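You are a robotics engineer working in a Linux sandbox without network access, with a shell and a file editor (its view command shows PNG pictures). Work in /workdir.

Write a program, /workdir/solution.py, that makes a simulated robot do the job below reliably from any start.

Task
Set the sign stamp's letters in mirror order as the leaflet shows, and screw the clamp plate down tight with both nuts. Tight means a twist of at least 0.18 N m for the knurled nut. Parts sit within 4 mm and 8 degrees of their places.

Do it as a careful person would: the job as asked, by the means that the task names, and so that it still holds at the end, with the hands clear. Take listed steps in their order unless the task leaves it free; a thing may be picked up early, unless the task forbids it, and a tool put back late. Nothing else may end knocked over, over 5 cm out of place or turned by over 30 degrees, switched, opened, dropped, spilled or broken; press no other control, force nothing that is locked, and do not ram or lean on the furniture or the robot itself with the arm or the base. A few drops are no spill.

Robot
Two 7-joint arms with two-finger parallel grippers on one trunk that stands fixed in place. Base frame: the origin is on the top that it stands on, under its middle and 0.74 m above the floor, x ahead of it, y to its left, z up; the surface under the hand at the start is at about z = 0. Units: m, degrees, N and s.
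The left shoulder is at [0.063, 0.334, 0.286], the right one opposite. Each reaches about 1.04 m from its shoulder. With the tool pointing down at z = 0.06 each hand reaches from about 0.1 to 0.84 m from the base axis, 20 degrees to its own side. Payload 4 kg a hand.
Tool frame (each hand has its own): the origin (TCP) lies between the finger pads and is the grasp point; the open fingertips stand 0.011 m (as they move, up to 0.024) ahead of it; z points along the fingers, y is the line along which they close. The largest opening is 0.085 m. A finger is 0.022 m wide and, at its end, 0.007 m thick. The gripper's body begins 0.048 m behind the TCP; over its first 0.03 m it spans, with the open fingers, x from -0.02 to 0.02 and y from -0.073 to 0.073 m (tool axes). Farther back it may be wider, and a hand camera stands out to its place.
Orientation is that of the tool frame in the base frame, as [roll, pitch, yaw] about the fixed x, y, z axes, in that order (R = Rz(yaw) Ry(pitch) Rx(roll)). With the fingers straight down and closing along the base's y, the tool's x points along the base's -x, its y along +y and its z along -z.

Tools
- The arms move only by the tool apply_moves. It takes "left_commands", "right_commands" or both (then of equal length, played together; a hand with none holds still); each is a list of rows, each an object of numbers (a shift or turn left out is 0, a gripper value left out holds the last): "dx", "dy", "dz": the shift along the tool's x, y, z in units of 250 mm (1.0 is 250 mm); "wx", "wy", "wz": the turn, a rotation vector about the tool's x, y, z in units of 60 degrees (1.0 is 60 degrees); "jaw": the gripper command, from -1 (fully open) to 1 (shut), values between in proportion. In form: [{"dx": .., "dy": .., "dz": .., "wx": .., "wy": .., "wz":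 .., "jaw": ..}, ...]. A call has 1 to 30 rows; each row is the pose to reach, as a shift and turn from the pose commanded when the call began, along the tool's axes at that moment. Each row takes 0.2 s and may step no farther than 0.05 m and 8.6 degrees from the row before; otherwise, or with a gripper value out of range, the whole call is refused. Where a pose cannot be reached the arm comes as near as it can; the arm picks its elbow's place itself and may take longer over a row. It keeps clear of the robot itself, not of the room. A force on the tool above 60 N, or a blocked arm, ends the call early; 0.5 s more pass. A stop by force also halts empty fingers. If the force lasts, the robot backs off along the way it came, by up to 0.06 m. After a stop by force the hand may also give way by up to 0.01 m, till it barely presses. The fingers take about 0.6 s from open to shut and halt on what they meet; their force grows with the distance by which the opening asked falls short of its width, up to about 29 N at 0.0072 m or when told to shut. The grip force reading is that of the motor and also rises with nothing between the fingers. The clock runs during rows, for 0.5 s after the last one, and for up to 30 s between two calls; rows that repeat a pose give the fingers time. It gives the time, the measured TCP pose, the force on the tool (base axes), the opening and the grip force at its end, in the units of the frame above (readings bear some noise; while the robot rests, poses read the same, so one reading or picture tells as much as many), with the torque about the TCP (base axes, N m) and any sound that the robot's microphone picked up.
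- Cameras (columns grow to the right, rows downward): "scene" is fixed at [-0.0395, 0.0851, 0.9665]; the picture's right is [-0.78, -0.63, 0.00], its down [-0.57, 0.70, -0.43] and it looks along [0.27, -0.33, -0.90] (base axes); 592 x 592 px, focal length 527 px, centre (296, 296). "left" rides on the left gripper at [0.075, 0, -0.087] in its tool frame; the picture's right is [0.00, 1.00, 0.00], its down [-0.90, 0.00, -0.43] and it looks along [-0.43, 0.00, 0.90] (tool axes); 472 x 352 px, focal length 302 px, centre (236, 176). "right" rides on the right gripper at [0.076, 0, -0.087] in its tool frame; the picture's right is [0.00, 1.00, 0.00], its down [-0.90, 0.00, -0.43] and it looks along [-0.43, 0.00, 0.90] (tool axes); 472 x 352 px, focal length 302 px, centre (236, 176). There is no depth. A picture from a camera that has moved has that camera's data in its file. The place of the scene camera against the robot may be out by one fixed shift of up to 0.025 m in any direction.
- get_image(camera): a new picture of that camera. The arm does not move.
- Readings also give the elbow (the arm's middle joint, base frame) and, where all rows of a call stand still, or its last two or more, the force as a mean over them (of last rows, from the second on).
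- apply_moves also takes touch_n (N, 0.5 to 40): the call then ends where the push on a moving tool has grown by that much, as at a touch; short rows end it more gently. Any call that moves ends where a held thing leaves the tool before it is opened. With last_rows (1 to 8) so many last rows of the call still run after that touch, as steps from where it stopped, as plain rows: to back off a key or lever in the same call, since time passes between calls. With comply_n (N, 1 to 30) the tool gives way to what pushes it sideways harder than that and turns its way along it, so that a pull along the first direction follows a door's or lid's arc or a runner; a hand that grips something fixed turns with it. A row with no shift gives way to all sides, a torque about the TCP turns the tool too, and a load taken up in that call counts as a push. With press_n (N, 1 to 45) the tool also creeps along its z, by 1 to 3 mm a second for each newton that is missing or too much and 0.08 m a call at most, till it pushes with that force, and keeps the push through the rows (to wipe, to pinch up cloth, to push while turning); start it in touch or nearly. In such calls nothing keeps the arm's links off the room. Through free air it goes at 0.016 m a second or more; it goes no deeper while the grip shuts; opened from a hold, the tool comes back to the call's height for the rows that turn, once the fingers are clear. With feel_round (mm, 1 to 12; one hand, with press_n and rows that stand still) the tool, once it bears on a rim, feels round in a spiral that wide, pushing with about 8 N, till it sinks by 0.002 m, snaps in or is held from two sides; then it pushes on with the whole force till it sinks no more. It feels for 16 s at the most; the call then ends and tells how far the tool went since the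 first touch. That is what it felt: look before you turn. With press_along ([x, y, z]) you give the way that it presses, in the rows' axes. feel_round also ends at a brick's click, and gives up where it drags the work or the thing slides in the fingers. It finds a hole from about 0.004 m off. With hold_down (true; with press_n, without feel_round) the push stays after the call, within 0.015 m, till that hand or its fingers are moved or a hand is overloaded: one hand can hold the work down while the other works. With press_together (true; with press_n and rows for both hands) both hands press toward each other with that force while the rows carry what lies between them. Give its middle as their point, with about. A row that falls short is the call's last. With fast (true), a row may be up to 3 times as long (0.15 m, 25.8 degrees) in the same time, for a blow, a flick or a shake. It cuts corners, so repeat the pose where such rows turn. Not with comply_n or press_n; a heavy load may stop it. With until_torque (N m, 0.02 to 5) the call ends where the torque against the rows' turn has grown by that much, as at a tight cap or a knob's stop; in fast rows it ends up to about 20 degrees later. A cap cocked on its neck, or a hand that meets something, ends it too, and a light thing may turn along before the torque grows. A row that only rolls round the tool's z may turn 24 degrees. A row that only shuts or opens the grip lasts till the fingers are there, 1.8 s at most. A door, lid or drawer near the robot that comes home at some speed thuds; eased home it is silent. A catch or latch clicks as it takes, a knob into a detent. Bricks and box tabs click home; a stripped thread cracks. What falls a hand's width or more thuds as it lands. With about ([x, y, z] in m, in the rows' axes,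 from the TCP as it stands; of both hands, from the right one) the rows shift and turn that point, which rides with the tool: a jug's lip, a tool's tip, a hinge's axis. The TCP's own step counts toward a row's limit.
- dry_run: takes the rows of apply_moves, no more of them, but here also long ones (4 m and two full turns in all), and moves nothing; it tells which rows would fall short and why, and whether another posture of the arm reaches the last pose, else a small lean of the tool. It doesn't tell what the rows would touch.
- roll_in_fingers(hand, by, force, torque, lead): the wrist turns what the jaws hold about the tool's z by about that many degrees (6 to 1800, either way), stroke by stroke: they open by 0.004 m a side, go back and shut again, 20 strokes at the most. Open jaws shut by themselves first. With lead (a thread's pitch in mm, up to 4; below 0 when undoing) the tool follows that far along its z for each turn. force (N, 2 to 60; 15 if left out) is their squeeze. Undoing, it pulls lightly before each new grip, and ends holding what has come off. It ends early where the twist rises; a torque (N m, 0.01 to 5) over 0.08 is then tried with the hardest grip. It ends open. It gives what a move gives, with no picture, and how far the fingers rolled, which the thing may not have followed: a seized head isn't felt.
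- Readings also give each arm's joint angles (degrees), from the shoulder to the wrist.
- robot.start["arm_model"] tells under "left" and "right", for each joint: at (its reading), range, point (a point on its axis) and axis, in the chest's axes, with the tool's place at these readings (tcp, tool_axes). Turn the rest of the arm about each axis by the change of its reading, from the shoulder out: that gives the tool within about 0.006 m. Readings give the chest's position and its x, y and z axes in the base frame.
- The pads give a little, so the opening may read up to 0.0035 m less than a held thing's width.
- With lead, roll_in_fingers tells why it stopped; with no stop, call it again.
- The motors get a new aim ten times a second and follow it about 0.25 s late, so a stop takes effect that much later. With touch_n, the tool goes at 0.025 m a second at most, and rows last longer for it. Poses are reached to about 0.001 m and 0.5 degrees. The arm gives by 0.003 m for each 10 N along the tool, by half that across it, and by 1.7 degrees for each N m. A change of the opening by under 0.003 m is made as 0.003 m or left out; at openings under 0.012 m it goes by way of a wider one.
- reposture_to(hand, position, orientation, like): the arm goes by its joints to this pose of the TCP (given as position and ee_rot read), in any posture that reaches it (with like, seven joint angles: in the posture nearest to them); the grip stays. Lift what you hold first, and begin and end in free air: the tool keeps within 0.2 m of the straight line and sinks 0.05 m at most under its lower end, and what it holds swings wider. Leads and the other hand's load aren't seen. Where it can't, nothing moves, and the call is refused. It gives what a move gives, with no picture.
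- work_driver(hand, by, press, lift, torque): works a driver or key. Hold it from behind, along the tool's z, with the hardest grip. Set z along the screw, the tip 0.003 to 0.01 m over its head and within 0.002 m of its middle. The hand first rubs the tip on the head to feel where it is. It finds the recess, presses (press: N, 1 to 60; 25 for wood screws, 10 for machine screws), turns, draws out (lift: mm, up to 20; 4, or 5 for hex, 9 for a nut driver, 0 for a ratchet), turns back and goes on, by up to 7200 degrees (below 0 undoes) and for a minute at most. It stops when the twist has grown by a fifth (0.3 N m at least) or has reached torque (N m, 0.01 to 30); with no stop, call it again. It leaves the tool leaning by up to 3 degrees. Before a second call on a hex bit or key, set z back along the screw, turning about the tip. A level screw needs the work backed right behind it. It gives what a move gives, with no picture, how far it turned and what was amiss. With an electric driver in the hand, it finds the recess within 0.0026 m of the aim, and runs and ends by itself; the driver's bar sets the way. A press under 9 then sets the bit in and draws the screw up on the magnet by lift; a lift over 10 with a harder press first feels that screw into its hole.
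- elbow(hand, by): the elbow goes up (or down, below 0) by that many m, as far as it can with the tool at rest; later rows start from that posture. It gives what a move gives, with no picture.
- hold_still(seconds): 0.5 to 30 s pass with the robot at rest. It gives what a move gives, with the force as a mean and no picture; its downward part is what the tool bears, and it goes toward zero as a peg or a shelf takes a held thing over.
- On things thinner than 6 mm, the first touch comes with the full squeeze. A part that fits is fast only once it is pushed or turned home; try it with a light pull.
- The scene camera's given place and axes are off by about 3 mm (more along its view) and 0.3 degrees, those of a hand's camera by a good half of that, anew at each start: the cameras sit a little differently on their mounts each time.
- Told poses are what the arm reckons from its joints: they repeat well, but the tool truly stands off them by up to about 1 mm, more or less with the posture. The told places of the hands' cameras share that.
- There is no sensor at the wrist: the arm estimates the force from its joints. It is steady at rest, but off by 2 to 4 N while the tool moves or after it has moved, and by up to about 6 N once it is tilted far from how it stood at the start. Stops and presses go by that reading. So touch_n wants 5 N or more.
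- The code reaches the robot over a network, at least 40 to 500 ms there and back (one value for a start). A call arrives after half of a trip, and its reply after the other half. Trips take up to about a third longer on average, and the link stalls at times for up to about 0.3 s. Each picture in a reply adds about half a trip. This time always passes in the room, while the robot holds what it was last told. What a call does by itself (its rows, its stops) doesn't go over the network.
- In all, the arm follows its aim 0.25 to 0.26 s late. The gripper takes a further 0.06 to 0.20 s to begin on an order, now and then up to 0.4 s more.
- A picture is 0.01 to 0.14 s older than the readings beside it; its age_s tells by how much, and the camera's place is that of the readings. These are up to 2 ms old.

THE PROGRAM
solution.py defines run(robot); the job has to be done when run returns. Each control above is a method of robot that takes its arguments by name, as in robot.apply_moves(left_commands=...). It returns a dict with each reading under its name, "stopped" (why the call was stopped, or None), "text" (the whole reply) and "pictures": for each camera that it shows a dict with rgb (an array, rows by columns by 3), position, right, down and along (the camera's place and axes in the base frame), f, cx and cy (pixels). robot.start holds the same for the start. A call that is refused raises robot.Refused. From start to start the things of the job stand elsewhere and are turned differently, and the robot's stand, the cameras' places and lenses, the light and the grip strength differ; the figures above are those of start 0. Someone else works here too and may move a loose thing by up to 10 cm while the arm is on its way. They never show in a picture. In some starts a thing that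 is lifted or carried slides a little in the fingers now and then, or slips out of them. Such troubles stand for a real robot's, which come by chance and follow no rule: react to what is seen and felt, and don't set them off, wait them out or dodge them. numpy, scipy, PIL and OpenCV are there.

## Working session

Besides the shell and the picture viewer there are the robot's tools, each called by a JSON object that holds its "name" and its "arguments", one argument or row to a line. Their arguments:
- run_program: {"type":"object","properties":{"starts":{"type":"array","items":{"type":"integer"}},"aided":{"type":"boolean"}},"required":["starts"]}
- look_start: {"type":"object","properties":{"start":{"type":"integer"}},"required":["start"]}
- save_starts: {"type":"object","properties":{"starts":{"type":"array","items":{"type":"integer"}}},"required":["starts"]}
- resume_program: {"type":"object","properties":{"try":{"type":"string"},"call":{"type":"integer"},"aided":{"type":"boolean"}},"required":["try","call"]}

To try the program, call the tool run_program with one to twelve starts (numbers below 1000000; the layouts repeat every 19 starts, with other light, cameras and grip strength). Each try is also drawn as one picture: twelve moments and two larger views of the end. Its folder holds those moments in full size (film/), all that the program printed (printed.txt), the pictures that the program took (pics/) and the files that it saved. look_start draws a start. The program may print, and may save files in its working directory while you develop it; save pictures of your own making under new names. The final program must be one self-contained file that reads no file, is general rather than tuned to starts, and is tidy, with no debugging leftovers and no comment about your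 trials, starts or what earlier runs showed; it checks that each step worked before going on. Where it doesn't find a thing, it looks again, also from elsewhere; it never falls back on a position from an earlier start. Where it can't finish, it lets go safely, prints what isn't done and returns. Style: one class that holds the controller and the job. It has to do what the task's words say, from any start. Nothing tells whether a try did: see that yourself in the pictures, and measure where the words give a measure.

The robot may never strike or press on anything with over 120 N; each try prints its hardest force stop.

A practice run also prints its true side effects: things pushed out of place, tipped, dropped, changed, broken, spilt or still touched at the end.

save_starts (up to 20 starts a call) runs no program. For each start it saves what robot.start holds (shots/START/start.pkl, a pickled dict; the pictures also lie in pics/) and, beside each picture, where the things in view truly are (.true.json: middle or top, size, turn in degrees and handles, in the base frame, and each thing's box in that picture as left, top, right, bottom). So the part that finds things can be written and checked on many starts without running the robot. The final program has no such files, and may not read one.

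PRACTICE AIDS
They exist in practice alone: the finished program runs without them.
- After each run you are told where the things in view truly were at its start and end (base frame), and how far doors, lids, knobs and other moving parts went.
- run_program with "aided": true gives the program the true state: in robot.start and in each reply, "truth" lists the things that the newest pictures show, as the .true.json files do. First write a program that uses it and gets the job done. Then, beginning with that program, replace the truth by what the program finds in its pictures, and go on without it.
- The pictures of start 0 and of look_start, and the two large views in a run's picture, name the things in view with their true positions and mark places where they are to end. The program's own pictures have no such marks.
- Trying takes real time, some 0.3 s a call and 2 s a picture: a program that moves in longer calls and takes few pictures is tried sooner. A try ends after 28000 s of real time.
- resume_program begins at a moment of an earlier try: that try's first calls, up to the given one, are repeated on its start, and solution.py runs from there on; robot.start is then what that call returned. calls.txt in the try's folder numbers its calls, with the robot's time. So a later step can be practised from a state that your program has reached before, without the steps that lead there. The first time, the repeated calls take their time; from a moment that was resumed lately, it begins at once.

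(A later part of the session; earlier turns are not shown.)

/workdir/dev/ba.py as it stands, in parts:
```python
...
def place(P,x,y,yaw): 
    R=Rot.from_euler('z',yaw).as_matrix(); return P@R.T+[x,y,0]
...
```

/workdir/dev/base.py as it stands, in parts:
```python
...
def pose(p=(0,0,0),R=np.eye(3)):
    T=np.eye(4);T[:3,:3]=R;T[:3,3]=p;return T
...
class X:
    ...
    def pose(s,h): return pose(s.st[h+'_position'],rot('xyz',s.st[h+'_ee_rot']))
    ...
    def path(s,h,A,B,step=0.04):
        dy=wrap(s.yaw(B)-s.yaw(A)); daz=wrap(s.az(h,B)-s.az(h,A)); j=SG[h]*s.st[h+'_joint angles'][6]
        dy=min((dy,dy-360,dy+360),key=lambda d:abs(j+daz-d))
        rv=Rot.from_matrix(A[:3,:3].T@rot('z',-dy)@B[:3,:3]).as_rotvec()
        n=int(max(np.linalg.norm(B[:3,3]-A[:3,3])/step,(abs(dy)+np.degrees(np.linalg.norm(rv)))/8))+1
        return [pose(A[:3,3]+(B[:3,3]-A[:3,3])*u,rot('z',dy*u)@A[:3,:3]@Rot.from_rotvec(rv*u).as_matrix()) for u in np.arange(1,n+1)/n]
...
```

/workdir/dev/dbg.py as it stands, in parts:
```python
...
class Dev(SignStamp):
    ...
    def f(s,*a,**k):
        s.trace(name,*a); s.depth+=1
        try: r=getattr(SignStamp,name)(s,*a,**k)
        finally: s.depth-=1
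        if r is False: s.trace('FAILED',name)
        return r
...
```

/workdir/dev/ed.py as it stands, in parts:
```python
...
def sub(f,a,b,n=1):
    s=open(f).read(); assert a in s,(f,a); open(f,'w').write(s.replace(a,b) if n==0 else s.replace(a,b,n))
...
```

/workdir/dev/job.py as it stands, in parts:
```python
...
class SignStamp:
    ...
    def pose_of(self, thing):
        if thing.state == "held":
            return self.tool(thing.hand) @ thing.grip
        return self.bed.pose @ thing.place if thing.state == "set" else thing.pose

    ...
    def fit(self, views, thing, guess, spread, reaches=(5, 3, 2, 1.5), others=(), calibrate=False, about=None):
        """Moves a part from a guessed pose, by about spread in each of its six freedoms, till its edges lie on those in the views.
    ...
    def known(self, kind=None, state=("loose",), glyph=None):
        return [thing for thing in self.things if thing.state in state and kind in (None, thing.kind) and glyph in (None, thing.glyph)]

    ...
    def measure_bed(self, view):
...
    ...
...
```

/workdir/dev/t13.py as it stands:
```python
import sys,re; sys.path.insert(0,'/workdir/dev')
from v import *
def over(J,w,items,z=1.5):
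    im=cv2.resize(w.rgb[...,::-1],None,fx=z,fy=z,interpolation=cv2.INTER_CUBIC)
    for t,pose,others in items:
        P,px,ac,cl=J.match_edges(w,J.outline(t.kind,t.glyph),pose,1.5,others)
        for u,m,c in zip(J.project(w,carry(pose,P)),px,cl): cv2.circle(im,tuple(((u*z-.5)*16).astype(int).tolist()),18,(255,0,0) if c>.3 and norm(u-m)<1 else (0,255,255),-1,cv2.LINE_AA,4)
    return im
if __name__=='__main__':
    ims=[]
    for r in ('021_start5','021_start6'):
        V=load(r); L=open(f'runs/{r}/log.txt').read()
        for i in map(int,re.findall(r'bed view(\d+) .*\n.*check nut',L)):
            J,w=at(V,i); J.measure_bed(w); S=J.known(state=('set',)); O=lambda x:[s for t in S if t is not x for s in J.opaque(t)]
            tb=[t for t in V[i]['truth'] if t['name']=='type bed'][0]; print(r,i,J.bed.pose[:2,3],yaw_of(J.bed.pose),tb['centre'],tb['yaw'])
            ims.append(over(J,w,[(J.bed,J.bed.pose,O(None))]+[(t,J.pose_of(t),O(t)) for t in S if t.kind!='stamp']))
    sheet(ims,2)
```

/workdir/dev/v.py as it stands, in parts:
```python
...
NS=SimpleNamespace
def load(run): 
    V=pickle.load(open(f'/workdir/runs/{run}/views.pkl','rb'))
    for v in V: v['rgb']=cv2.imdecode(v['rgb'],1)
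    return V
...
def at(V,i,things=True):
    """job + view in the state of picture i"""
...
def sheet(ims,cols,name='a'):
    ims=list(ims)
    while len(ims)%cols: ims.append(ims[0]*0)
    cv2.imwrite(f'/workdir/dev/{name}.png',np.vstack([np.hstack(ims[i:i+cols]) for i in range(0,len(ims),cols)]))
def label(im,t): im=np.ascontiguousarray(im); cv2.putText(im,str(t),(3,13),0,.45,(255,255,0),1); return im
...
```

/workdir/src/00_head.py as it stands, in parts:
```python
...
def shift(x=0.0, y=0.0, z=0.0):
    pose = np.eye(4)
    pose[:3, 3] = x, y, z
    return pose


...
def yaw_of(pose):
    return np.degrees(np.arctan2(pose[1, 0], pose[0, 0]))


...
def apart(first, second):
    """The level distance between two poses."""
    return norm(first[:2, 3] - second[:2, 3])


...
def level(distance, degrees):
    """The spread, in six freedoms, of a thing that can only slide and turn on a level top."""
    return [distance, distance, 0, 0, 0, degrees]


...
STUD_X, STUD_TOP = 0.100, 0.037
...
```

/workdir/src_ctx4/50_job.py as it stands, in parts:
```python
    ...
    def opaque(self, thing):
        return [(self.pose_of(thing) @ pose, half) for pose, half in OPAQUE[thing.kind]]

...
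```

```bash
                tool = tool @ turn("y", lean) @ shift(z=-PAD)
                lowest = self.lowest_finger(tool, self.width(kind, inv(tool) @ pose))
                for rise in {max(floor + clearance - lowest, 0) for clearance in clearances}:
                    yield inv(shift(*ahead * rise / ahead[2]) @ tool) @ pose

    @staticmethod
    def width(kind, grip):
        """How wide a thing is between the pads."""
        if kind == "stamp":
            return (STAMP_WIDTH, STAMP_DEPTH, STAMP_TOP)[abs(grip[1, :3]).argmax()]
        return PLATE_WIDTH if kind == "plate" else 2 * NUT_RADIUS - 0.001

    @staticmethod
    def awry(kind, pose):
        """How many quarter turns a part lies from upright; a nut has no upside."""
        return round(min(lean_of(pose), 180 - lean_of(pose) if kind == "nut" else 180) / 90)

    def resting(self, kind, grip):
        """The most upright lie in which a part in this grip can be put down, high enough for the fingers to clear the table."""
        lies = [turn("x", angle) for angle in (0, 180, 90, -90)] + [turn("y", angle) for angle in (90, -90)]
        lie = self.settled(kind, min(lies, key=lambda lie: (max(lean_of(lie @ inv(grip) @ DOWN), 54), self.awry(kind, lie))))
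        return shift(z=max(0.001 - self.lowest_finger(lie @ inv(grip), self.width(kind, grip)), 0)) @ lie

    def room(self, hand, pose, back, balls, ignore):
        """The least gap on a straight move between a tool pose and another; negative if the arm cannot make it."""
        poses = self.line(back, pose, 0.012)
        return self.gaps(hand, poses, balls, ignore).min() if self.attainable(hand, np.array([back, *poses])) else -1.0

    def ways(self, thing, slot=None):
        """The ways of taking a thing, each with its cost; with a slot, only those that get it there."""
        kind, on_bed = thing.kind, [self.bed, *self.known(state=("set",))]
        flips = (0, 180) if slot and thing.glyph in SAME_UPSIDE_DOWN else (0,)
        grips = self.fitting_grips(thing) if slot or kind == "plate" else self.any_grips(thing)
        ignore = [thing, *self.known("rest", ("fixed",))] if kind == "plate" else [thing]
        for hand, flip, grip in itertools.product(sorted(self.calibrated), flips, grips):
            grasp = thing.pose @ turn("z", flip) @ inv(grip)
            hover, opening = grasp @ shift(z=-HOVER[kind]), min(self.width(kind, grip) + 0.014, FULL_OPENING)
            if any(hand == barred[0] and self.alike(hover, barred[1]) for barred in self.barred):
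                continue
            balls = self.hand_balls(opening)
            gap = self.room(hand, grasp, hover, balls, ignore)
            if slot and kind != "nut" and gap > 0:
                goal = self.bed.pose @ slot.place @ inv(grip)
                gap = min(gap, self.room(hand, goal, shift(z=0.07) @ goal, balls, [thing, *on_bed]))
            if gap > (0.002 if slot and kind != "plate" else 0.0):
                step, awry = to_vector(inv(self.tool(hand)) @ hover), self.awry(kind, self.resting(kind, grip))
                cost = norm(step[:3]) + norm(step[3:]) / 600 + 0.3 * (hand in self.parked) + 0.1 * self.cramped(hand)
                cost += lean_of(grasp @ DOWN) / 100 + 0.3 * (grasp[2, 0] < -0.1) + 100 * max(0.008 - gap, 0) + 1.5 * awry
                cost += 2 * (kind == "nut" and self.cramped(hand)) - 1.2 * self.in_view(hand, thing, hover)
                yield SimpleNamespace(thing=thing, hand=hand, grip=grip, flip=flip, grasp=grasp, hover=hover,
                                      opening=opening, awry=awry, direct=slot is not None, cost=cost)

    @staticmethod
    def alike(first, second):
        step = to_vector(inv(first) @ second)
        return norm(step[:3]) < 0.012 and norm(step[3:]) < 16

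    def in_view(self, hand, thing, hover):
        """Whether the hand stands at this hover and has just seen the thing from there."""
        return self.latest is not None and thing.seen_in == self.latest.number and self.alike(self.tool(hand), hover)

    def holds(self, hand):
        """Whether the hand still has its load; a lost one is struck off, to be sought again."""
        load = self.held[hand]
        if load is not None and abs(self.opening(hand) - self.width(load.kind, load.grip)) > 0.006:
            self.forget(load)
            self.held[hand] = None
        return self.held[hand] is not None

    def take(self, way):
        """Goes down from the hover, shuts the fingers on the thing and comes back with it."""
        hand, thing = way.hand, way.thing
        self.straight(hand, way.grasp @ shift(z=-0.04), opening=way.opening)
        self.straight(hand, way.grasp, stride=0.004, touch_n=TOUCH + 2)
        if norm(self.tool(hand)[:3, 3] - way.grasp[:3, 3]) < 0.004:
            thing.grip = way.grip.copy()
            thing.grip[[0, 2], 3] = (inv(self.tool(hand)) @ thing.pose)[[0, 2], 3]
            self.set_jaw(hand, 0.0)
            thing.state, thing.hand, self.held[hand] = "held", hand, thing
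            if self.holds(hand):
                self.lift(hand, 0.012, stride=0.006)
            else:
                self.set_jaw(hand, way.opening)
        else:
            self.forget(thing)
        self.straight(hand, way.hover, stride=0.015)
        return self.holds(hand)

    def go_for(self, things, slot=None):
        """Goes to look at the handiest of these things, or takes it if it is in view; gives the way once it is taken."""
        ways = [way for thing in things for way in self.ways(thing, slot)] or [way for thing in things for way in self.ways(thing)]
        way = min(ways, key=lambda way: way.cost, default=None)
        if way is None:
            self.barred = []
            for thing in things:
                self.forget(thing)
            return None
        if self.in_view(way.hand, way.thing, way.hover):
            if self.take(way):
                self.barred = []
                return way
        elif self.travel(way.hand, way.hover, way.opening, way.grasp):
            if self.observe(way.hand).number == way.thing.seen_in:
                return None
            self.forget(way.thing)
        self.barred.append((way.hand, way.hover))
        return None

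    def measure_grip(self, view, hand):
        """Finds from a picture how the load really sits in the fingers, where it may have slid or swung."""
        load, tool = self.held[hand], self.tool(hand)
        closing, pads = abs(load.grip[1, :3]), shift(z=PAD)
        slid, swung = (np.r_[0.002 - 0.0015 * closing, 0.3 + swing * closing] for swing in (0.2, 3))
        pose, support, _ = self.fit([view], load, tool @ load.grip, slid, (6, 4, 2.5, 1.5))
        moves = itertools.product((0, -0.005, 0.005), (0, 0.005, 0.01), (0, -10, 10, -22, 22))
        for x, z, swing in moves if support < 0.7 else [(0, 0, 0)]:
            guess = tool @ pads @ shift(x, 0, z) @ turn("y", swing) @ inv(pads) @ load.grip
            other, its_support, _ = self.fit([view], load, guess, swung, (8, 5, 3, 2, 1.5))
            if its_support > support + 0.05:
                pose, support = other, its_support
        if support > 0.45:
            load.grip = inv(tool) @ pose
        return support > 0.45

    def lower(self, hand, pose, beyond=0.001):
        """Lowers the load to a pose till it touches; gives how far above the pose it stayed."""
        goal = pose @ inv(self.held[hand].grip)
        self.straight(hand, shift(z=-beyond) @ goal, stride=0.003, touch_n=TOUCH)
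        return self.tool(hand)[2, 3] - goal[2, 3]

    def let_go(self, hand, play=0.007):
        """Opens the fingers a little and backs away along them."""
        load = self.held[hand]
        load.pose, load.state, self.held[hand] = self.pose_of(load), "loose", None
        self.set_jaw(hand, min(self.width(load.kind, load.grip) + play, FULL_OPENING))
        start = self.tool(hand)
        self.straight(hand, start @ shift(z=-0.03), stride=0.008)
        self.straight(hand, start @ shift(z=-HOVER[load.kind]))

    def serves(self, thing, slot):
        """Whether a thing could be taken on from where it lies: to its slot, or at least to a more upright lie."""
        awry = self.awry(thing.kind, thing.pose)
        return any(way.awry < awry for way in self.ways(thing)) if awry else slot is None or any(self.ways(thing, slot))

    def clear_spots(self, hand, slot):
        """Poses for the load on the bare table, nearest first, from which it could be taken on."""
        load, here = self.held[hand], self.tool(hand)
        balls = np.vstack([self.hand_balls(self.width(load.kind, load.grip) + 0.014), self.load_balls(load.kind, load.grip)])
        lie, across = self.resting(load.kind, load.grip), turn("z", 90)
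        lie = turn("z", yaw_of(here @ across) - yaw_of(lie @ inv(load.grip) @ across)) @ lie
        bare = ndimage.binary_erosion(self.seen_free[..., 0], np.ones((7, 7) if load.kind != "plate" else (13, 13)))
        spots = MAP_POINTS[::2, ::2, 0][bare[::2, ::2]] * [1, 1, 0]
        for spot in spots[np.argsort(norm(spots - here[:3, 3], axis=1) + 0.5 * norm(spots - self.bed.pose[:3, 3], axis=1))]:
            if self.lonely(shift(*spot), 0.07):
                for spin in (0, 45, -45, 90, -90, 180):
                    pose = flat(*spot[:2], spin) @ lie
                    goal, there = pose @ inv(load.grip), SimpleNamespace(**dict(vars(load), pose=pose, state="loose"))
                    if self.room(hand, goal, goal @ shift(z=-0.06), balls, ()) > 0.007 and self.serves(there, slot):
                        yield pose
                        break

    def lonely(self, pose, distance):
        return all(apart(pose, thing.pose) > distance for thing in self.known(state=("loose", "stray")))

    def put_aside(self, hand, slot=None):
        """Puts the load down on a clear spot of the table, as upright as the grip allows."""
        load = self.held[hand]
        for pose in itertools.islice(self.clear_spots(hand, slot), 6):
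            goal = pose @ inv(load.grip)
            arrived = self.travel(hand, shift(z=0.06) @ goal, onward=goal)
            if not self.holds(hand):
                return
            if arrived:
                self.measure_grip(self.observe(hand), hand)
                if self.lonely(pose, 0.06):
                    self.straight(hand, shift(z=0.025) @ pose @ inv(load.grip))
                    self.lower(hand, pose, 0.003)
                    if self.holds(hand):
                        self.let_go(hand, 0.012)
                        if hasattr(load, "sights") or lean_of(load.pose) > 10 or self.observe(hand).number != load.seen_in:
                            self.forget(load)
                    return
        raise RuntimeError(f"there is no clear spot for a {load.kind}")
EOF
cat > src/50_job.py <<'EOF'

    # ---------------------------------------------------------------- checking the bed

    def measure_bed(self, view):
        """Finds the bed in a picture, near where it stood or else anywhere; gives whether it did."""
        others, fits = self.opaque(self.known(state=("held", "stray", "loose"))), []
        for x, y in itertools.product((0, -0.004, 0.004), repeat=2):
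            pose, support, count = self.fit([view], self.bed, self.bed.pose @ shift(x, y), level(0.002, 1), others=others)
            fits.append((support * (count > 40) - 8 * apart(pose, self.bed.pose), pose))
        if max(support for support, _ in fits) < 0.6:
            found = self.best_place(view, "bed")[1]
            found = found @ turn("z", 180 * (abs(wrap(yaw_of(found) - yaw_of(self.bed.pose))) > 90))
            for x, y in itertools.product((0, -0.008, 0.008), repeat=2):
                pose, support, count = self.fit([view], self.bed, found @ shift(x, y), level(0.004, 3), (8, 5, 3, 2, 1.5), others)
                fits.append((support * (count > 100) - 0.12, pose))
        support, pose = max(fits, key=lambda fit: fit[0])
        self.last = support
        if support > 0.5:
            self.bed.pose = pose
        return support > 0.5

    def sits(self, views, part):
        """Whether pictures show a set part in its slot, or None if they show too little of it. A nut may stand high on its stud."""
        place, is_nut = self.pose_of(part), part.kind == "nut"
        others = self.opaque([other for other in self.known(state=("set", "stray", "loose")) if other is not part])
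        spread = [0.002, 0.001, 0.002 if len(views) > 1 else 0.0005, 1.5, 1.5, 2]
        fits = [self.fit(views, part, place @ shift(z=rise), spread, (6, 4, 2, 1.5), others) for rise in (0, 0.003, 0.006)]
        pose, support, count = max(fits, key=lambda fit: fit[1] - 10 * abs((inv(place) @ fit[0])[2, 3]) * (not is_nut))
        off, top = to_vector(inv(place) @ pose), carry(pose, np.c_[circle(0.008, 8), np.full(8, 2 * MIDDLE[part.kind] + 0.001)])
        showing = [view for view in views if self.in_sight(view, top, others).all()]
        like = max((self.likeness(view, part.glyph, pose) for view in showing), default=0) if part.glyph else 1
        self.trace("sits", part.kind, part.glyph, len(views), len(showing), support, count, like, (off * [1e3, 1e3, 1e3, 1, 1, 1]).round(1))
        if count < 25 or not (showing or part.kind == "plate"):
            return None
        if is_nut and off[2] > 0.002 and len(views) > 1:
            part.tight = False
        return bool(support > 0.5 and like > 0.6 and np.all(abs(off) < [0.005, 0.003, 0.01 if is_nut else 0.003, 5, 5, 6]))

    def check_set(self, hand, part, slot):
        """Notes a part that was let go as set in a slot, and looks whether it sits there."""
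        part.state, part.slot, part.tight = "set", slot, False
        view = self.look(hand)
        self.unchecked |= not (self.measure_bed(view) and self.sits([view], part)) or self.open_slots("plate") == self.open_slots()[:1] != []

    def inspect(self):
        """Looks over the bed from several sides; what is not in its slot is struck off, to be sought and set again."""
        covered = self.known("plate", ("set",))
        doubted, views = [part for part in self.known(state=("set",)) if not (covered and part.kind == "stamp")], []
        verdicts = [None] * len(doubted)
        for hand in itertools.islice(self.overlook(self.bed.pose), 4):
            view, before = self.look(hand), self.bed.pose
            if self.measure_bed(view):
                for earlier in views:
                    earlier.told = self.bed.pose @ inv(before) @ earlier.told
                views.append(view)
                for k, part in enumerate(doubted if len(views) > 1 else ()):
                    verdict = verdicts[k] or self.sits(views[-2:], part)
                    verdicts[k] = verdicts[k] if verdict is None else verdict
            if len(views) == 3 or (len(views) == 2 and all(verdicts)):
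                break
        if not views:
            self.search(lambda: self.latest is not None and self.measure_bed(self.latest), "the type bed")
            return
        for part, verdict in zip(doubted, verdicts):
            if verdict is False:
                self.unset(part)
        self.unchecked = False

    def unset(self, part):
        """Strikes off a part that is not in its slot; the stamps after it in its row have to come out too."""
        x, y, _ = part.slot.place[:3, 3]
        for later in self.known("stamp", ("set",)):
            if part.kind == "stamp" and later.slot.place[1, 3] == y and later.slot.place[0, 3] > x:
                later.pose, later.state = self.pose_of(later), "loose"
        self.forget(part)

    # ---------------------------------------------------------------- setting the parts

    def bring(self, hand, place, height, aside=0.0):
        """Carries the load to just above its place on the bed, and measures both from there."""
        load = self.held[hand]
        for _ in range(4):
            goal = self.bed.pose @ place @ inv(load.grip)
            arrived = self.travel(hand, self.bed.pose @ shift(0, aside, height) @ place @ inv(load.grip), onward=goal)
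            if not self.holds(hand):
                return False
            if arrived:
                view = self.look(hand)
                if not self.measure_grip(view, hand):
                    return False
                if not self.measure_bed(view):
                    self.unchecked = True
                    return False
                if self.alike(self.bed.pose @ place @ inv(load.grip), goal):
                    return self.holds(hand)
        return False

    def hold_at(self, hand, place, height, **options):
        """Takes the load straight to a height over a place on the bed."""
        self.straight(hand, shift(z=height) @ self.bed.pose @ place @ inv(self.held[hand].grip), **options)

    def height_over(self, hand, place):
        return (inv(self.bed.pose @ place) @ self.pose_of(self.held[hand]))[2, 3]

    def feel_in(self, hand, width):
        """Feels round with the load, which bears on a rim, till it sinks."""
        self.play(hand, [self.aim[hand]] * 2, press_n=8.0, feel_round=width)

    def seat_stamp(self, hand, slot):
        """Lowers the held stamp into its row beside the last one, slides it up to that, and lets go."""
        stamp = self.held[hand]
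        for stray in (0, 0.0007, -0.0007):
            place = shift(slot.slide + stray) @ slot.place
            if not self.bring(hand, place, 0.052):
                return False
            if stray:
                self.close_row(hand, slot)
            self.hold_at(hand, place, 0.012 if stray else 0.042, stride=0.005)
            if 0.0025 < self.lower(hand, self.bed.pose @ place) < 0.021 and self.holds(hand):
                self.feel_in(hand, 2)
            if not self.holds(hand):
                return False
            above = self.height_over(hand, place)
            if above < 0.0025:
                along = (inv(self.pose_of(stamp)) @ self.bed.pose @ slot.place)[0, 3] * (slot.slide > 0)
                slide = self.bed.pose[:3, 0] * along + [0, 0, max(0.0004 - above, 0)]
                self.straight(hand, shift(*slide) @ self.tool(hand), stride=0.001, touch_n=TOUCH)
                return self.holds(hand)
            self.lift(hand, 0.052 - above, stride=0.01)
            if not self.holds(hand):
                return False
        return False

    def close_row(self, hand, slot):
        """Pushes the stamps of a row together with the held one, whose foot stays above the rim."""
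        touching = shift(slot.slide - ROW_GAP) @ slot.place
        self.hold_at(hand, shift(0.01) @ touching, 0.052)
        self.hold_at(hand, shift(0.01) @ touching, 0.012, stride=0.004, touch_n=TOUCH)
        self.hold_at(hand, touching, 0.012, stride=0.002, touch_n=TOUCH)

    def seat_plate(self, hand, slot):
        """Lowers the held plate over the stamps and the studs."""
        for _ in range(3):
            side = np.sign(carry(inv(self.bed.pose), [self.tool(hand)[:3, 3]])[0, 1] + 1e-9)
            if not self.bring(hand, slot.place, 0.075, 0.07 * side):
                return False
            self.hold_at(hand, slot.place, 0.065)
            if self.holds(hand):
                self.hold_at(hand, slot.place, 0.036, stride=0.008)
            if self.holds(hand):
                self.lower(hand, self.bed.pose @ slot.place)
            for _ in range(2):
                if self.holds(hand) and self.height_over(hand, slot.place) > 0.0025:
                    self.feel_in(hand, 2)
            if not self.holds(hand) or self.height_over(hand, slot.place) <= 0.0025:
                return self.holds(hand)
            self.lift(hand, 0.075 - self.height_over(hand, slot.place), stride=0.01)
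            if not self.holds(hand):
                return False
        return False

    def seat_nut(self, hand, slot):
        """Sets the held nut on its stud and starts it on the thread."""
        nut = self.held[hand]
        place = slot.place @ turn("z", yaw_of(inv(self.bed.pose) @ self.station(hand, slot) @ turn("z", -60) @ nut.grip))
        for _ in range(3):
            if not self.bring(hand, place, 0.045):
                return False
            self.hold_at(hand, place, 0.018, stride=0.008)
            if self.holds(hand) and self.lower(hand, self.bed.pose @ place, -0.004) > 0.009 and self.holds(hand):
                self.feel_in(hand, 3)
            if not self.holds(hand):
                return False
            off = (inv(self.bed.pose @ place) @ self.pose_of(nut))[:3, 3]
            self.trace("nut at", off)
            if off[2] < 0.009 and norm(off[:2]) < 0.006:
                self.roll(hand, self.aim[hand] @ turn("z", 120), press_n=5.0)
                return self.holds(hand)
            self.lift(hand, 0.04, stride=0.01)
            if not self.holds(hand):
                return False
        return False

    def station(self, hand, slot):
        """The tool's pose half way through a stroke on a nut, rolled so that the hand has the most room."""
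        balls, on_bed = self.hand_balls(NUT_OPENING), [self.bed, *self.known(state=("set",))]
        over = self.bed.pose @ slot.place @ shift(z=0.003 + self.fingertip(2 * NUT_RADIUS)) @ DOWN
        polar, options = self.to_polar(hand, over), []
        for polar[3] in (0, 30, -30, 60, -60, 90, -90):
            pose = self.from_polar(hand, polar)[0]
            options.append((self.gaps(hand, pose @ turn("z", np.linspace(-80, 80, 9)), balls, on_bed).min().clip(max=0.015), pose))
        return max(options, key=lambda option: option[0])[1]

    def roll(self, hand, pose, opening=None, **options):
        """Goes to a pose that differs mostly by a roll: all else is made good first, since a pure roll may go faster."""
        angle = yaw_of(inv(self.aim[hand]) @ pose)
        rest = angle - np.clip(angle, -6, 6)
        poses = [*self.line(self.aim[hand], pose @ turn("z", -rest), 0.008),
                 *pose @ turn("z", np.linspace(-rest, 0, int(np.ceil(abs(rest) / 22)) + 1)[1:])]
        return self.play(hand, poses, opening, **options)

    def stroke(self, hand, start):
        """Grips the nut on its stud, turns it by one stroke and lets go; gives the widths between the pads before and after."""
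        self.roll(hand, start, NUT_OPENING)
        self.play(hand, [start, start], 0.0)
        before = self.opening(hand)
        if abs(before - 2 * NUT_RADIUS) < 0.005:
            self.roll(hand, start @ turn("z", STROKE), until_torque=0.9)
        after = self.opening(hand)
        self.set_jaw(hand, NUT_OPENING)
        return before, after

    def tighten(self, hand, station):
        """Turns a nut till it stands fast and the pads, at their full squeeze, ride up over its knurls; gives whether they did.

        That takes about twice the twist that is asked for. A stroke begins on the flats where the last one ended,
        and its length brings the pads onto a ridge if the nut does not follow.
        """
        angle, rises = -STROKE / 2, 0
        for count in range(28):
            before, after = self.stroke(hand, station @ turn("z", angle))
            self.trace("stroke", count, angle, before * 1e3, after * 1e3, ((self.tool(hand) - station)[:3, 3] * 1e3).round(1), self.state[hand + "_joint angles"][2])
            rises += after - before > 0.0009
            if rises == 2 or abs(after - 2 * NUT_RADIUS) > 0.005:
                break
            angle += STROKE + KNURL / 4 * (after > 2 * NUT_RADIUS - 0.0014)
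            angle = (angle + (STROKE + KNURL) / 2) % KNURL - (STROKE + KNURL) / 2
        return rises == 2

    def turn_down(self, nut):
        """Goes down over a nut that sits on its stud, and tightens it. The other nut is tried again after the last one."""
        hand, slot = nut.hand, nut.slot
        self.count_try(slot)
        grasp = self.station(hand, slot) @ turn("z", -STROKE / 2)
        if self.travel(hand, shift(z=HOVER["nut"]) @ grasp, NUT_OPENING + 0.006, grasp) and self.measure_bed(self.look(hand)):
            station = self.station(hand, slot)
            grasp = station @ turn("z", -STROKE / 2)
            self.straight(hand, shift(z=0.03) @ grasp)
            self.straight(hand, grasp, stride=0.004, touch_n=TOUCH + 2)
            nut.tight = norm(self.tool(hand)[:3, 3] - grasp[:3, 3]) < 0.003 and self.tighten(hand, station)
            self.lift(hand, HOVER["nut"], stride=0.015)
        self.unchecked |= not nut.tight or not self.open_slots()

    # ---------------------------------------------------------------- the job

    @staticmethod
    def places():
        """The slots on the bed in the order in which they are filled. The stamps of a row, but for the last, are slid together."""
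        for y, glyphs in ROWS:
            for index, glyph in enumerate(glyphs):
                slide = ROW_GAP * (index < len(glyphs) - 1)
                place = shift((index + 0.5) * STAMP_WIDTH - POCKET_LENGTH / 2 + ROW_GAP - slide, y, POCKET_FLOOR)
                name = f"the {glyph} stamp of the {'upper' if y > 0 else 'lower'} row"
                yield SimpleNamespace(kind="stamp", glyph=glyph, name=name, place=place, slide=slide, tries=0)
        yield SimpleNamespace(kind="plate", glyph=None, name="the clamp plate", place=shift(z=PLATE_ON_BED), tries=0)
        for x, side in ((-STUD_X, "left"), (STUD_X, "right")):
            yield SimpleNamespace(kind="nut", glyph=None, name=f"the {side} nut", place=shift(x, 0, NUT_SEAT), tries=0)

    def open_slots(self, kind=None):
        taken = [part.slot for part in self.known(state=("set",))]
        return [slot for slot in self.slots if kind in (None, slot.kind) and not any(slot is one for one in taken)]

    @staticmethod
    def count_try(slot):
        slot.tries += 1
        if slot.tries > 8:
            raise RuntimeError(f"{slot.name} does not go home")

    def in_the_way(self):
        """The things that have to be put down properly before the job goes on, as far as they can be taken."""
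        strays = self.known(state=("stray",)) + [thing for thing in self.known() if thing.kind != "plate" and thing.pose[2, 3] > 0.005]
        free = [thing for thing in strays if any(self.ways(thing))]
        beside = [thing for thing in self.known() if thing.kind != "plate" and any(apart(thing.pose, stray.pose) < 0.06 for stray in strays)]
        return free or [thing for thing in beside if any(self.ways(thing))]

    def fill(self, slot):
        """Takes the next step towards getting a part into a slot."""
        self.search(lambda: self.known(slot.kind, glyph=slot.glyph) or self.in_the_way(), slot.name)
        things = self.known(slot.kind, glyph=slot.glyph)
        if slot.kind == "plate" and things and abs(wrap(yaw_of(self.plate.pose) - yaw_of(self.bed.pose))) > 90:
            self.plate.pose = self.plate.pose @ turn("z", 180)
        way = self.go_for(things, slot)
        if way is None:
            return
        self.count_try(slot)
        seat = {"stamp": self.seat_stamp, "plate": self.seat_plate, "nut": self.seat_nut}[slot.kind]
        if way.direct and seat(way.hand, slot):
            self.let_go(way.hand, 0.01 if slot.kind == "nut" else 0.007)
            self.check_set(way.hand, way.thing, slot)
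        elif self.holds(way.hand):
            self.put_aside(way.hand, slot)

    def do_job(self):
        """Does, again and again, the first thing that is still to be done."""
        self.get_ready()
        for _ in range(160):
            slack, open_slots = [nut for nut in self.known("nut", ("set",)) if not nut.tight], self.open_slots()
            if self.spill is not None:
                self.look_round()
            elif self.unchecked:
                self.inspect()
            elif strays := self.in_the_way():
                if way := self.go_for(strays):
                    self.unchecked |= apart(way.grasp, self.bed.pose) < 0.13
                    self.put_aside(way.hand)
            elif slack:
                self.turn_down(slack[0])
            elif open_slots:
                self.fill(open_slots[0])
            else:
                return
        raise RuntimeError("too much went wrong")

    def withdraw(self):
        """Puts down what a hand still holds, and takes both hands clear of the work."""
        for hand in SIDE:
            with contextlib.suppress(RuntimeError, self.robot.Refused):
                if self.holds(hand):
                    self.put_aside(hand)
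            with contextlib.suppress(self.robot.Refused):
                if self.holds(hand):
                    self.lift(hand, -self.tool(hand)[2, 3], stride=0.004, touch_n=TOUCH)
                    self.let_go(hand)
                if hand not in self.parked:
                    self.park(hand)

    def run(self):
        try:
            self.do_job()
        except (RuntimeError, self.robot.Refused) as trouble:
            undone = [f"{slot.name} is not in place" for slot in self.open_slots()]
            undone += [f"{nut.slot.name} is not tight" for nut in self.known("nut", ("set",)) if not nut.tight]
            print(f"Not done, since {trouble}: {'; '.join(undone) or 'the last check is missing'}.")
        else:
            print("Done: the letters are set, the plate is on and both nuts are tight.")
        self.withdraw()

    def trace(self, *words):
        pass


def run(robot):
    SignStamp(robot).run()
EOF
python - <<'EOF'
import sys; sys.path.insert(0,'/workdir/dev')
from ed import *
sub(H,'STUD_X, STUD_TOP =','ROW_GAP = 0.0018  # the room beside a stamp that is lowered into its row\nSTUD_X, STUD_TOP =')
sub(JB,'''        part.state, part.slot, part.tight = "set", slot, False
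        view = self.look(hand)
        self.unchecked |= not (self.measure_bed(view) and self.sits([view], part)) or self.open_slots("plate") == self.open_slots()[:1] != []
''','''        part.state, part.slot = "set", slot
        for nut in self.known("nut", ("set",)):
            nut.tight = False
        view = self.look(hand)
        last_stamp = part.kind == "stamp" and not self.open_slots("stamp")
        self.unchecked |= not (self.measure_bed(view) and self.sits([view], part)) or last_stamp
''')
sub(JB,'''and tightens it. The other nut is tried again after the last one."""''','''and tightens it."""''')
sub(JB,'self.unchecked |= not nut.tight or not self.open_slots()','self.unchecked |= not nut.tight or (not self.open_slots() and all(nut.tight for nut in self.known("nut", ("set",))))')
sub(JB,'self.turn_down(slack[0])','self.turn_down(max(slack, key=lambda nut: nut.slot.place[0, 3]))')
sub(JB,'''and looks whether it sits there."""''','''and looks whether it sits there. After a nut, both nuts are due to be tried."""''')
d='dev/dbg.py'
sub(d,"'set_stamp set_plate set_nut take put_aside park survey unwind reposture feel_in forget'.split()+[n for n in('seat_stamp','seat_plate','screw_nut','rescue','finish') if hasattr(SignStamp,n)]","'take put_aside park survey unwind reposture feel_in forget seat_stamp seat_plate seat_nut turn_down inspect look_round close_row unset withdraw'.split()")
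sub(d,"else '%s:%s:%s'%(w.kind,w.glyph,w.state)","else w.name if hasattr(w,'name') else '%s:%s:%s'%(w.kind,w.glyph,w.state)")
sub(d,"""for t in s.known()))); return v""","""for t in s.known())),*['STRAY %s %s n%d s%.2f f%.2f'%(t.kind,np.r_[s.middle(t.kind,t.pose).round(3),round(lean_of(t.pose))].tolist(),len(t.sights),t.support,t.filled) for t in s.known(state=('stray',))]); return v""")
sub(d,"try: s.do_job(); print","try: s.run(); print")
sub(d,"things=[dict(vars(t)) for","things=[{k:x for k,x in vars(t).items() if k!='sights'} for")
EOF
bash dev/build.sh dev/dbg.py && python -m pyflakes dev/job.py 2>&1 | head
```

```text
python3.13: No module named pyflakesTraceback (most recent call last):
  File "/tmp/e1.py", line 15, in <module>
    between(H,'        self.things = []','        self.seen_free','''        self.things = []  # each has a kind, a pose and a state: loose, stray (lying anyhow), held, set (in a slot), fixed or gone
    ~~~~~~~^^^^^^^^^^^^^^^^^^^^^^^^^^^^^^^^^^^^^^^^^^^^^^^^^^^^^^^^^^^^^^^^^^^^^^^^^^^^^^^^^^^^^^^^^^^^^^^^^^^^^^^^^^^^^^^^^^^^^^^^^^^^^^^^^^^^^^^^^^^^^^^^^^^^^^^^^^^^^^^^^^^^^^^^^^^^^^^^^^^^^^^^^^^^
            self.bed = self.plate = self.leaflet = None
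            ^^^^^^^^^^^^^^^^^^^^^^^^^^^^^^^^^^^^^^^^^^^
    ...<4 lines>...
            self.unchecked = False  # whether the bed is due for an inspection
            ^^^^^^^^^^^^^^^^^^^^^^^^^^^^^^^^^^^^^^^^^^^^^^^^^^^^^^^^^^^^^^^^^^
    ''')
    ^^^^
  File "/workdir/dev/ed.py", line 5, in between
    s=open(f).read(); i=s.index(a); j=s.index(b,i+1) if b else len(s); open(f,'w').write(s[:i]+new+s[j:])
                        ~~~~~~~^^^
ValueError: substring not found
```

```bash
cd /workdir && tail -22 src/00_head.py; head -30 src/10_control.py
```

```text
PATCH_STEP = 0.0009  # the size of a pixel in the small pictures by which glyphs are told apart
SHARP = 0.0009  # the size of a pixel on a thing, under which a picture is good enough to take the thing by

# The robot.
SIDE = {"left": 1.0, "right": -1.0}
SHOULDER = {hand: np.array([0.06, 0.33 * side, 0.286]) for hand, side in SIDE.items()}
UPPER_ARM, FOREARM, WRIST_TO_TCP, FULL_OPENING = 0.4208, 0.3143, 0.3095, 0.085
WRIST_REACH, ROLL_RANGE = (0.252, 0.722), 176.0
MAST_BOX = box((-0.09, 0.073), (-0.025, 0.025), (0.06, 0.096))
MAST_RODS = [((0, 0, -0.03), (0, 0, 0.02), 0.05), ((0, 0, 0.02), (0, 0, 0.1), 0.033), ((0, 0, 0.1), (-0.185, 0, 0.7), 0.02)]
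DOWN = turn("x", 180)  # the tool points down, with its camera on the +x side
CRUISE, TALLEST = 0.34, 0.3  # the TCP's height in unknown air, and that of the tallest thing on the table
UPRIGHT = 0.309  # the wrist's distance from the arm's base at which, at that height, the upper arm stands upright
HOVER = {"stamp": 0.06, "nut": 0.07, "plate": 0.1}  # how far back a hand stands to look at a thing before taking it
NUT_OPENING, STROKE = 0.035, 112.5  # the opening between strokes on a nut, and the turn of one stroke
PAD = 0.012  # how far the middle of the pads lies ahead of the TCP
TOUCH = 6.0  # the push, in N, that counts as a touch
LOOKOUTS = ((-72, 0.22), (-45, 0.36), (-15, 0.36), (25, 0.28), (75, 0.18))  # bearings, outwards from ahead, and distances from an arm's base

# The map of free air.
MAP_CORNER, MAP_SHAPE, MAP_CELL = np.array([-0.2, -0.75, 0.0]), (80, 120, 32), 0.0125
MAP_POINTS = MAP_CORNER + (np.moveaxis(np.indices(MAP_SHAPE), 0, -1) + 0.5) * MAP_CELL


class SignStamp:
    """Drives both arms, finds the parts with the hand cameras and does the job."""

    def __init__(self, robot):
        self.robot = robot
        self.state = robot.start
        self.random, self.numbers = np.random.default_rng(0), itertools.count()
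        self.aim = {hand: self.tool(hand) for hand in SIDE}  # the poses last commanded, from which rows count
        self.doubt = {hand: 1.0 for hand in SIDE}  # the share of the next miss that is put down to an error in the aim
        self.mount = {hand: np.eye(4) for hand in SIDE}  # from each camera's told pose to its true one
        self.table_tint = {}
        self.outlines, self.bank = {}, None
        self.things = []  # each has a kind, a pose and a state: loose, held (with a grip), set (with a place on the bed), fixed or gone
        self.bed = self.plate = self.leaflet = None
        self.held = {hand: None for hand in SIDE}
        self.seen_free = np.zeros(MAP_SHAPE, bool)
        self.explained = np.zeros(MAP_SHAPE[:2], bool)
        self.roomy = [shoulder[:2] + point for shoulder in SHOULDER.values() for point in circle(0.08, 8)]
        self.clutter = None
        self.parked, self.calibrated = set(), set()
        self.barred = []  # hovers that turned out to be of no use
        self.latest = None  # the picture taken since the last move, if any

    # ---------------------------------------------------------------- control

    def tool(self, hand):
        pose = shift(*self.state[hand + "_position"])
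        pose[:3, :3] = Rotation.from_euler("xyz", self.state[hand + "_ee_rot"], degrees=True).as_matrix()
```

```bash
cd /workdir && cp src_ctx4/00_head.py src/ && sed -i "s/between(H,'        self.things/between(C,'        self.things/" /tmp/e1.py && python /tmp/e1.py && python - <<'EOF'
import sys; sys.path.insert(0,'/workdir/dev')
from ed import *
sub(H,'STUD_X, STUD_TOP =','ROW_GAP = 0.0018  # the room beside a stamp that is lowered into its row\nSTUD_X, STUD_TOP =')
EOF
bash dev/build.sh dev/dbg.py
cat > dev/lint.py <<'EOF'
import ast,sys,re,builtins,collections
src=open('/workdir/dev/job.py').read(); t=ast.parse(src)
names=collections.Counter(re.findall(r'[A-Za-z_]\w*',src))
defs=[n.name for n in ast.walk(t) if isinstance(n,ast.FunctionDef)]+[x.id for n in t.body if isinstance(n,ast.Assign) for g in n.targets for x in ast.walk(g) if isinstance(x,ast.Name)]
print('unused',[d for d in defs if names[d]<2])
stored={n.id for n in ast.walk(t) if isinstance(n,ast.Name) and not isinstance(n.ctx,ast.Load)}|set(defs)|{a.arg for a in ast.walk(t) if isinstance(a,ast.arg)}|{(a.asname or a.name) for n in ast.walk(t) if isinstance(n,(ast.Import,ast.ImportFrom)) for a in n.names}|set(dir(builtins))|{'SignStamp','trouble'}
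print('undefined',{n.id for n in ast.walk(t) if isinstance(n,ast.Name)}-stored)
attrs={n.attr for n in ast.walk(t) if isinstance(n,ast.Attribute) and isinstance(n.value,ast.Name) and n.value.id=='self'}
st={n.attr for n in ast.walk(t) if isinstance(n,ast.Attribute) and isinstance(n.ctx,ast.Store)}
print('no attr',attrs-st-set(defs))
print('lines',src.count('\n'),'long',sum(len(l)>140 for l in src.splitlines()))
EOF
python dev/lint.py
cat > dev/t16.py <<'EOF'
import sys,re,time; sys.path.insert(0,'/workdir/dev')
from v import *
def at2(V,i):
    J,w=at(V,i)
    for t in J.things:
        if t.state=='set' and not hasattr(t,'slot'): t.slot=NS(place=t.place if t.kind!='nut' else shift(*t.place[:3,3]))
    J.trace=lambda *a:print('   ',*[round(x,2) if isinstance(x,float) else x for x in a])
    return J,w
if __name__=='__main__':
  for r in sys.argv[1:]:
    V=load(r); L=open(f'runs/{r}/log.txt').read()
    for i,chk in re.findall(r'bed view(\d+) .*\n.{10} *(check)?',L):
        i=int(i); J,w=at2(V,i); t0=time.process_time(); old=J.bed.pose; ok=J.measure_bed(w); dt=time.process_time()-t0
        B=[t for t in V[i]['truth'] if 'bed' in t['name']][0]
        print(r,i,ok,'%.2f'%J.last,((J.bed.pose[:2,3]-B['centre'][:2])*1e3).round(1),((old[:2,3]-B['centre'][:2])*1e3).round(1),'%.1f'%((yaw_of(J.bed.pose)-B['yaw']+90)%180-90),'%.1fs'%dt,end='' if chk else '\n')
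        if chk:
            S=J.known(state=('set',)); t=min([t for t in S if t.kind!='plate' or not [x for x in S if x.kind=='nut']],key=lambda t:apart(J.pose_of(t),w.tool)); J.sits([w],t)
EOF
python dev/t16.py 021_start5 021_start6
```

```text
unused ['__init__']
undefined set()
no attr set()
lines 1759 long 13
021_start5 20 True 0.87 [ 0.2 -0.5] [1.6 1.6] 0.3 0.2s
021_start5 21 True 0.98 [ 0.1 -0.7] [ 0.2 -0.5] 0.2 0.2s    sits stamp G 1 1 0.87 158 0.98 [ 1.1  0.1  0.   0.3 -2.9  0.3]
021_start5 23 True 0.76 [1.4 1. ] [ 0.1 -0.7] 0.2 0.2s
021_start5 24 True 0.97 [0.2 0.2] [1.4 1. ] 0.1 0.2s    sits stamp N 1 1 0.93 175 0.95 [0.4 0.3 0.  0.6 0.7 0.2]
021_start5 26 True 0.86 [1.7 1.7] [0.3 0. ] 0.3 0.2s
021_start5 27 True 1.00 [2.1 2. ] [1.6 1.5] 0.1 0.2s    sits stamp I 1 1 0.96 94 0.99 [1.6 0.3 0.  0.5 0.3 0.2]
021_start5 29 True 0.90 [1.6 2.1] [2.1 2. ] 0.2 0.2s
021_start5 30 True 0.98 [1.4 1.9] [1.7 2.2] 0.2 0.2s    sits stamp R 1 1 0.87 165 0.97 [ 0.7  0.3 -0.   0.6  0.6 -0.3]
021_start5 32 True 0.87 [1.5 0.9] [1.2 1.8] 0.3 0.2s
021_start5 33 True 0.87 [1.7 0.4] [1.5 0.9] 0.2 0.2s    sits stamp P 1 1 0.87 113 0.98 [-0.1  0.5  0.1  0.3 -0.  -0.6]
021_start5 38 True 0.74 [ 0.6 -0.2] [1.7 0.4] 0.4 0.2s
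021_start5 39 True 0.84 [ 0.8 -0.3] [ 0.6 -0.2] 0.3 0.2s    sits stamp S 1 1 0.91 113 0.98 [-0.4  0.2  0.   0.4 -0.5  0. ]
021_start5 41 True 0.98 [-1.6 -1.4] [ 0.8 -0.3] 0.2 0.2s
021_start5 42 True 0.99 [1.  1.2] [0.9 1.1] 0.2 0.2s    sits stamp daisy 1 1 0.79 133 0.98 [ 1.6 -0.5 -0.2  0.4  0.6 -0. ]
021_start5 44 True 1.00 [1.2 1.5] [1.1 1.3] 0.1 0.2s
021_start5 45 True 1.00 [1.6 1.3] [1.2 1.5] 0.2 0.2s    sits stamp R 1 1 0.95 165 0.97 [ 1.1  0.1 -0.1  1.   0.5 -0.1]
021_start5 47 True 0.98 [1.8 1.7] [1.7 1.4] 0.2 0.2s
021_start5 48 True 0.98 [1.1 1.2] [1.7 1.6] 0.1 0.2s    sits stamp I 1 1 0.79 136 0.96 [ 1.5 -0.1 -0.2  0.9  0.8 -0.8]
021_start5 50 True 0.99 [1.5 0.8] [1.  1.1] 0.2 0.2s
021_start5 51 True 0.97 [1.4 0.9] [1.6 0.9] 0.1 0.2s
021_start5 52 True 0.99 [1.7 0.9] [1.3 0.8] 0.2 0.2s    sits stamp A 1 1 0.96 116 0.98 [-0.5  0.4 -0.   0.4  0.4 -0.4]
021_start5 54 True 0.98 [1.7 0.1] [1.7 0.9] 0.1 0.2s
021_start5 55 True 0.98 [2.3 1.2] [1.8 0.2] 0.2 0.2s    sits stamp F 1 1 0.92 114 0.95 [-0.   0.5  0.   0.5 -0.3 -0.2]
021_start5 60 True 0.93 [-0.8 -1.8] [2.3 1.1] 0.1 0.2s
021_start5 61 True 0.96 [1.9 0.5] [1.5 0.6] 0.2 0.2s
021_start5 62 True 0.98 [2.1 0.7] [1.9 0.5] 0.1 0.2s
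021_start5 65 True 0.94 [1.3 0.7] [2.1 0.7] 0.1 0.2s
021_start5 66 True 0.99 [1.3 0.7] [1.3 0.7] 0.1 0.2s    sits stamp daisy 1 1 0.92 89 0.97 [-1.   0.2 -0.1  0.7 -0.2  0.3]
021_start5 68 True 0.80 [1.4 0.8] [1.4 0.8] 0.3 0.2s
021_start5 69 True 0.74 [2.  2.8] [ 6.4 -2.2] 0.8 0.9s    sits plate None 1 1 0.92 198 1 [ 2.  -0.  -0.5 -0.2  0.7  0.1]
021_start5 71 True 0.65 [1.3 1.9] [1.7 2.1] 0.9 0.3s
021_start5 72 True 0.82 [0.8 1.4] [-0.3  0.4] 0.1 0.3s    sits nut None 1 1 0.9 60 1 [-0.1  1.4  2.9 -1.   0.   0. ]
021_start5 77 True 0.88 [1.  0.7] [-1.8 -1. ] 0.0 0.3s
021_start5 78 True 0.89 [0.9 0.1] [0.5 0.1] 0.2 0.3s    sits nut None 1 1 0.95 62 1 [-0.6  0.1  3.  -0.5 -0.9 -0. ]
021_start6 19 True 0.86 [ 1.7 -3. ] [2.1 0.8] 0.1 0.2s
021_start6 20 True 0.95 [0.8 1.3] [0.7 0.8] 0.0 0.2s    sits stamp G 1 1 0.93 158 0.97 [ 0.1  0.3 -0.1  0.4  1.1 -0. ]
021_start6 22 True 0.89 [1.7 1.2] [0.8 1.3] 0.1 0.2s
021_start6 23 True 0.96 [1.4 1. ] [1.7 1.2] 0.0 0.2s    sits stamp N 1 1 0.86 132 0.98 [-0.1  0.2  0.1  0.8 -0.6  1. ]
021_start6 25 True 0.90 [1.3 0.5] [1.4 1.2] 0.1 0.2s
021_start6 26 True 0.95 [1.4 1.5] [1.3 0.3] 0.0 0.2s    sits stamp I 1 1 0.82 92 0.95 [-0.6  0.3  0.  -0.2  1.1 -0.2]
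021_start6 28 True 0.91 [0.8 1.4] [1.4 1.4] 0.0 0.2s
021_start6 29 True 0.99 [0.7 1.6] [0.9 1.6] 0.0 0.2s    sits stamp R 1 1 0.91 165 0.98 [ 0.5  0.3  0.   0.7  1.1 -0.1]
021_start6 31 True 0.98 [0.9 1.7] [0.7 1.6] 0.0 0.2s
021_start6 32 True 1.00 [0.9 1.7] [0.9 1.7] 0.1 0.2s    sits stamp P 1 1 0.89 155 0.97 [ 0.6  0.2 -0.1  0.7  1.  -0.1]
021_start6 34 True 0.96 [-0.5  0.3] [0.9 1.9] -0.0 0.2s
021_start6 35 True 0.98 [-0.6  0.5] [-0.5  0.3] -0.0 0.2s    sits stamp S 1 1 0.87 156 0.96 [ 0.1  0.1 -0.2  0.4  0.6 -0.2]
021_start6 37 True 0.99 [-0.5 -0.4] [-0.6  0.5] -0.0 0.2s
021_start6 38 True 0.99 [-0.6 -0.6] [-0.5 -0.4] -0.0 0.2s    sits stamp daisy 1 1 0.69 133 0.96 [ 0.8  0.2  3.   1.2 -3.3 -0. ]
021_start6 40 True 0.99 [-0.6 -0.5] [-0.6 -0.6] -0.0 0.2s
021_start6 41 True 0.98 [-0.4 -0.6] [-0.6 -0.5] -0.0 0.2s    sits stamp R 1 1 0.84 116 0.97 [-0.   0.5 -0.   0.6 -0.3 -0.1]
021_start6 43 True 0.98 [-0.6 -0.6] [-0.4 -0.6] -0.1 0.2s
021_start6 44 True 0.98 [-0.7 -0.5] [-0.6 -0.8] -0.1 0.2s    sits stamp I 1 1 0.83 93 0.95 [-0.4 -1.1  0.  -1.1  0.3 -0.1]
021_start6 46 True 0.99 [-0.5 -0.4] [-0.7 -0.5] -0.1 0.2s
021_start6 47 True 0.98 [-0.4 -0.1] [-0.5 -0.4] 0.0 0.2s    sits stamp A 1 1 0.83 124 0.94 [-1.4 -0.1  3.   0.2 -0.2  1.5]
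021_start6 49 True 0.97 [1.2 1.4] [-0.5 -0.1] 0.1 0.2s
021_start6 50 True 0.99 [1.2 1.8] [1.2 1.5] 0.1 0.2s    sits stamp F 1 1 0.94 157 0.97 [ 0.8  0.4 -0.   0.7  1.2 -0.3]
021_start6 52 True 0.99 [1.3 1.6] [1.2 1.9] 0.1 0.2s
021_start6 53 True 0.98 [1.6 1.6] [1.3 1.6] 0.1 0.2s    sits stamp daisy 1 1 0.84 133 0.96 [ 0.4 -1.1 -0.1 -0.1  2.4  0.7]
021_start6 55 True 0.76 [8.4 1. ] [1.6 1.6] 0.4 0.2s
021_start6 56 True 0.97 [1.5 0. ] [0.8 1.4] 0.0 0.3s    sits plate None 1 1 0.97 184 1 [-0.2  0.  -0.2  0.2 -0.  -0.1]
021_start6 58 True 0.81 [ 1.6 -2.2] [1.4 1.3] 0.2 0.3s
021_start6 59 True 0.96 [1.7 0.3] [ 1.4 -0.4] 0.5 0.3s    sits nut None 1 1 0.81 62 1 [ 0.6 -0.1  3.   0.2 -0.2 -0. ]
021_start6 61 True 0.96 [ 0.2 -0.7] [1.8 0.3] 0.5 0.3s
021_start6 62 True 0.98 [ 0.1 -0.7] [1.8 0.3] 0.4 0.3s
021_start6 63 True 0.97 [ 0.3 -0.9] [0.1 3. ] 0.5 0.3s
021_start6 64 True 0.79 [-0.3 -0.3] [-1.4  0.8] -0.3 0.3s    sits nut None 1 1 0.92 65 1 [-0.2  1.2  2.9 -1.  -0.2 -0. ]
```

```bash
cd /workdir && cat > dev/t17.py <<'EOF'
from t16 import *
ims=[]
from t13 import over
for r in sys.argv[1:]:
    V=load(r); L=open(f'runs/{r}/log.txt').read()
    for i in re.findall(r'bed view(\d+) ',L):
        i=int(i); J,w=at2(V,i); B=[t for t in V[i]['truth'] if 'bed' in t['name']][0]
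        others=J.opaque(J.known(state=("held","stray","loose"))); F=[]
        for x,y in itertools.product((0,-.004,.004),repeat=2):
            p,s,n=J.fit([w],J.bed,J.bed.pose@shift(x,y),level(.002,1),others=others); F.append((s,n,((p[:2,3]-B['centre'][:2])*1e3).round(1),p))
        alt=[f for f in F[1:] if norm(f[2]-F[0][2])>1.5]; a=max(alt,key=lambda f:f[0]) if alt else None
        if a and a[0]>F[0][0]-.03 or norm(F[0][2])>3.2:
            print(r,i,len(J.known(state=('set',))),'local %.2f %d'%F[0][:2],F[0][2],*(['alt %.2f %d'%a[:2],a[2]] if a else []))
            if a and len(ims)<12 and a[0]>F[0][0]+.02: ims.append(label(over(J,w,[(J.bed,a[3],others+J.opaque(J.known(state=('set',))))],1),'%s %d alt'%(r,i)))
sheet(ims,3)
EOF
python dev/t17.py 021_start5 021_start6 022_start4 022_start7 022_start10
```

```text
021_start5 38 5 local 0.75 140 [ 0.6 -0.2] alt 0.76 135 [-1.6 -2.5]
021_start5 41 6 local 0.91 77 [0.8 1. ] alt 1.00 76 [-1.6 -1.4]
021_start5 44 7 local 1.00 72 [1.2 1.5] alt 0.99 74 [-3.8 -3.5]
021_start5 60 11 local 0.90 80 [1.5 0.6] alt 0.97 74 [-0.8 -1.8]
021_start5 62 11 local 0.98 81 [2.1 0.7] alt 0.97 74 [-0.3 -1.7]
021_start5 65 11 local 0.95 81 [1.3 0.7] alt 0.96 72 [-1.  -1.7]
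021_start5 69 13 local 0.18 305 [ 6.3 -1.5] alt 0.51 305 [3.7 1. ]
021_start5 72 14 local 0.76 224 [-0.4  0.3] alt 0.83 226 [0.8 1.4]
021_start5 77 14 local 0.78 178 [-2.6 -2.8] alt 0.91 174 [1.  0.7]
021_start5 78 15 local 0.89 170 [0.9 0.1] alt 0.88 167 [3.1 2.3]
021_start6 19 0 local 0.85 140 [1.7 0.8] alt 0.89 138 [ 1.7 -3. ]
021_start6 55 12 local 0.71 112 [0.8 1.4] alt 0.82 64 [8.4 1. ]
021_start6 58 13 local 0.75 144 [1.6 0.5] alt 0.84 140 [ 1.6 -2.2]
021_start6 63 14 local 0.93 139 [0.3 1.4] alt 1.00 138 [ 0.3 -0.9]
022_start7 20 0 local 0.95 146 [ 0.6 -1.3] alt 0.92 142 [ 1.4 -4.7]
```

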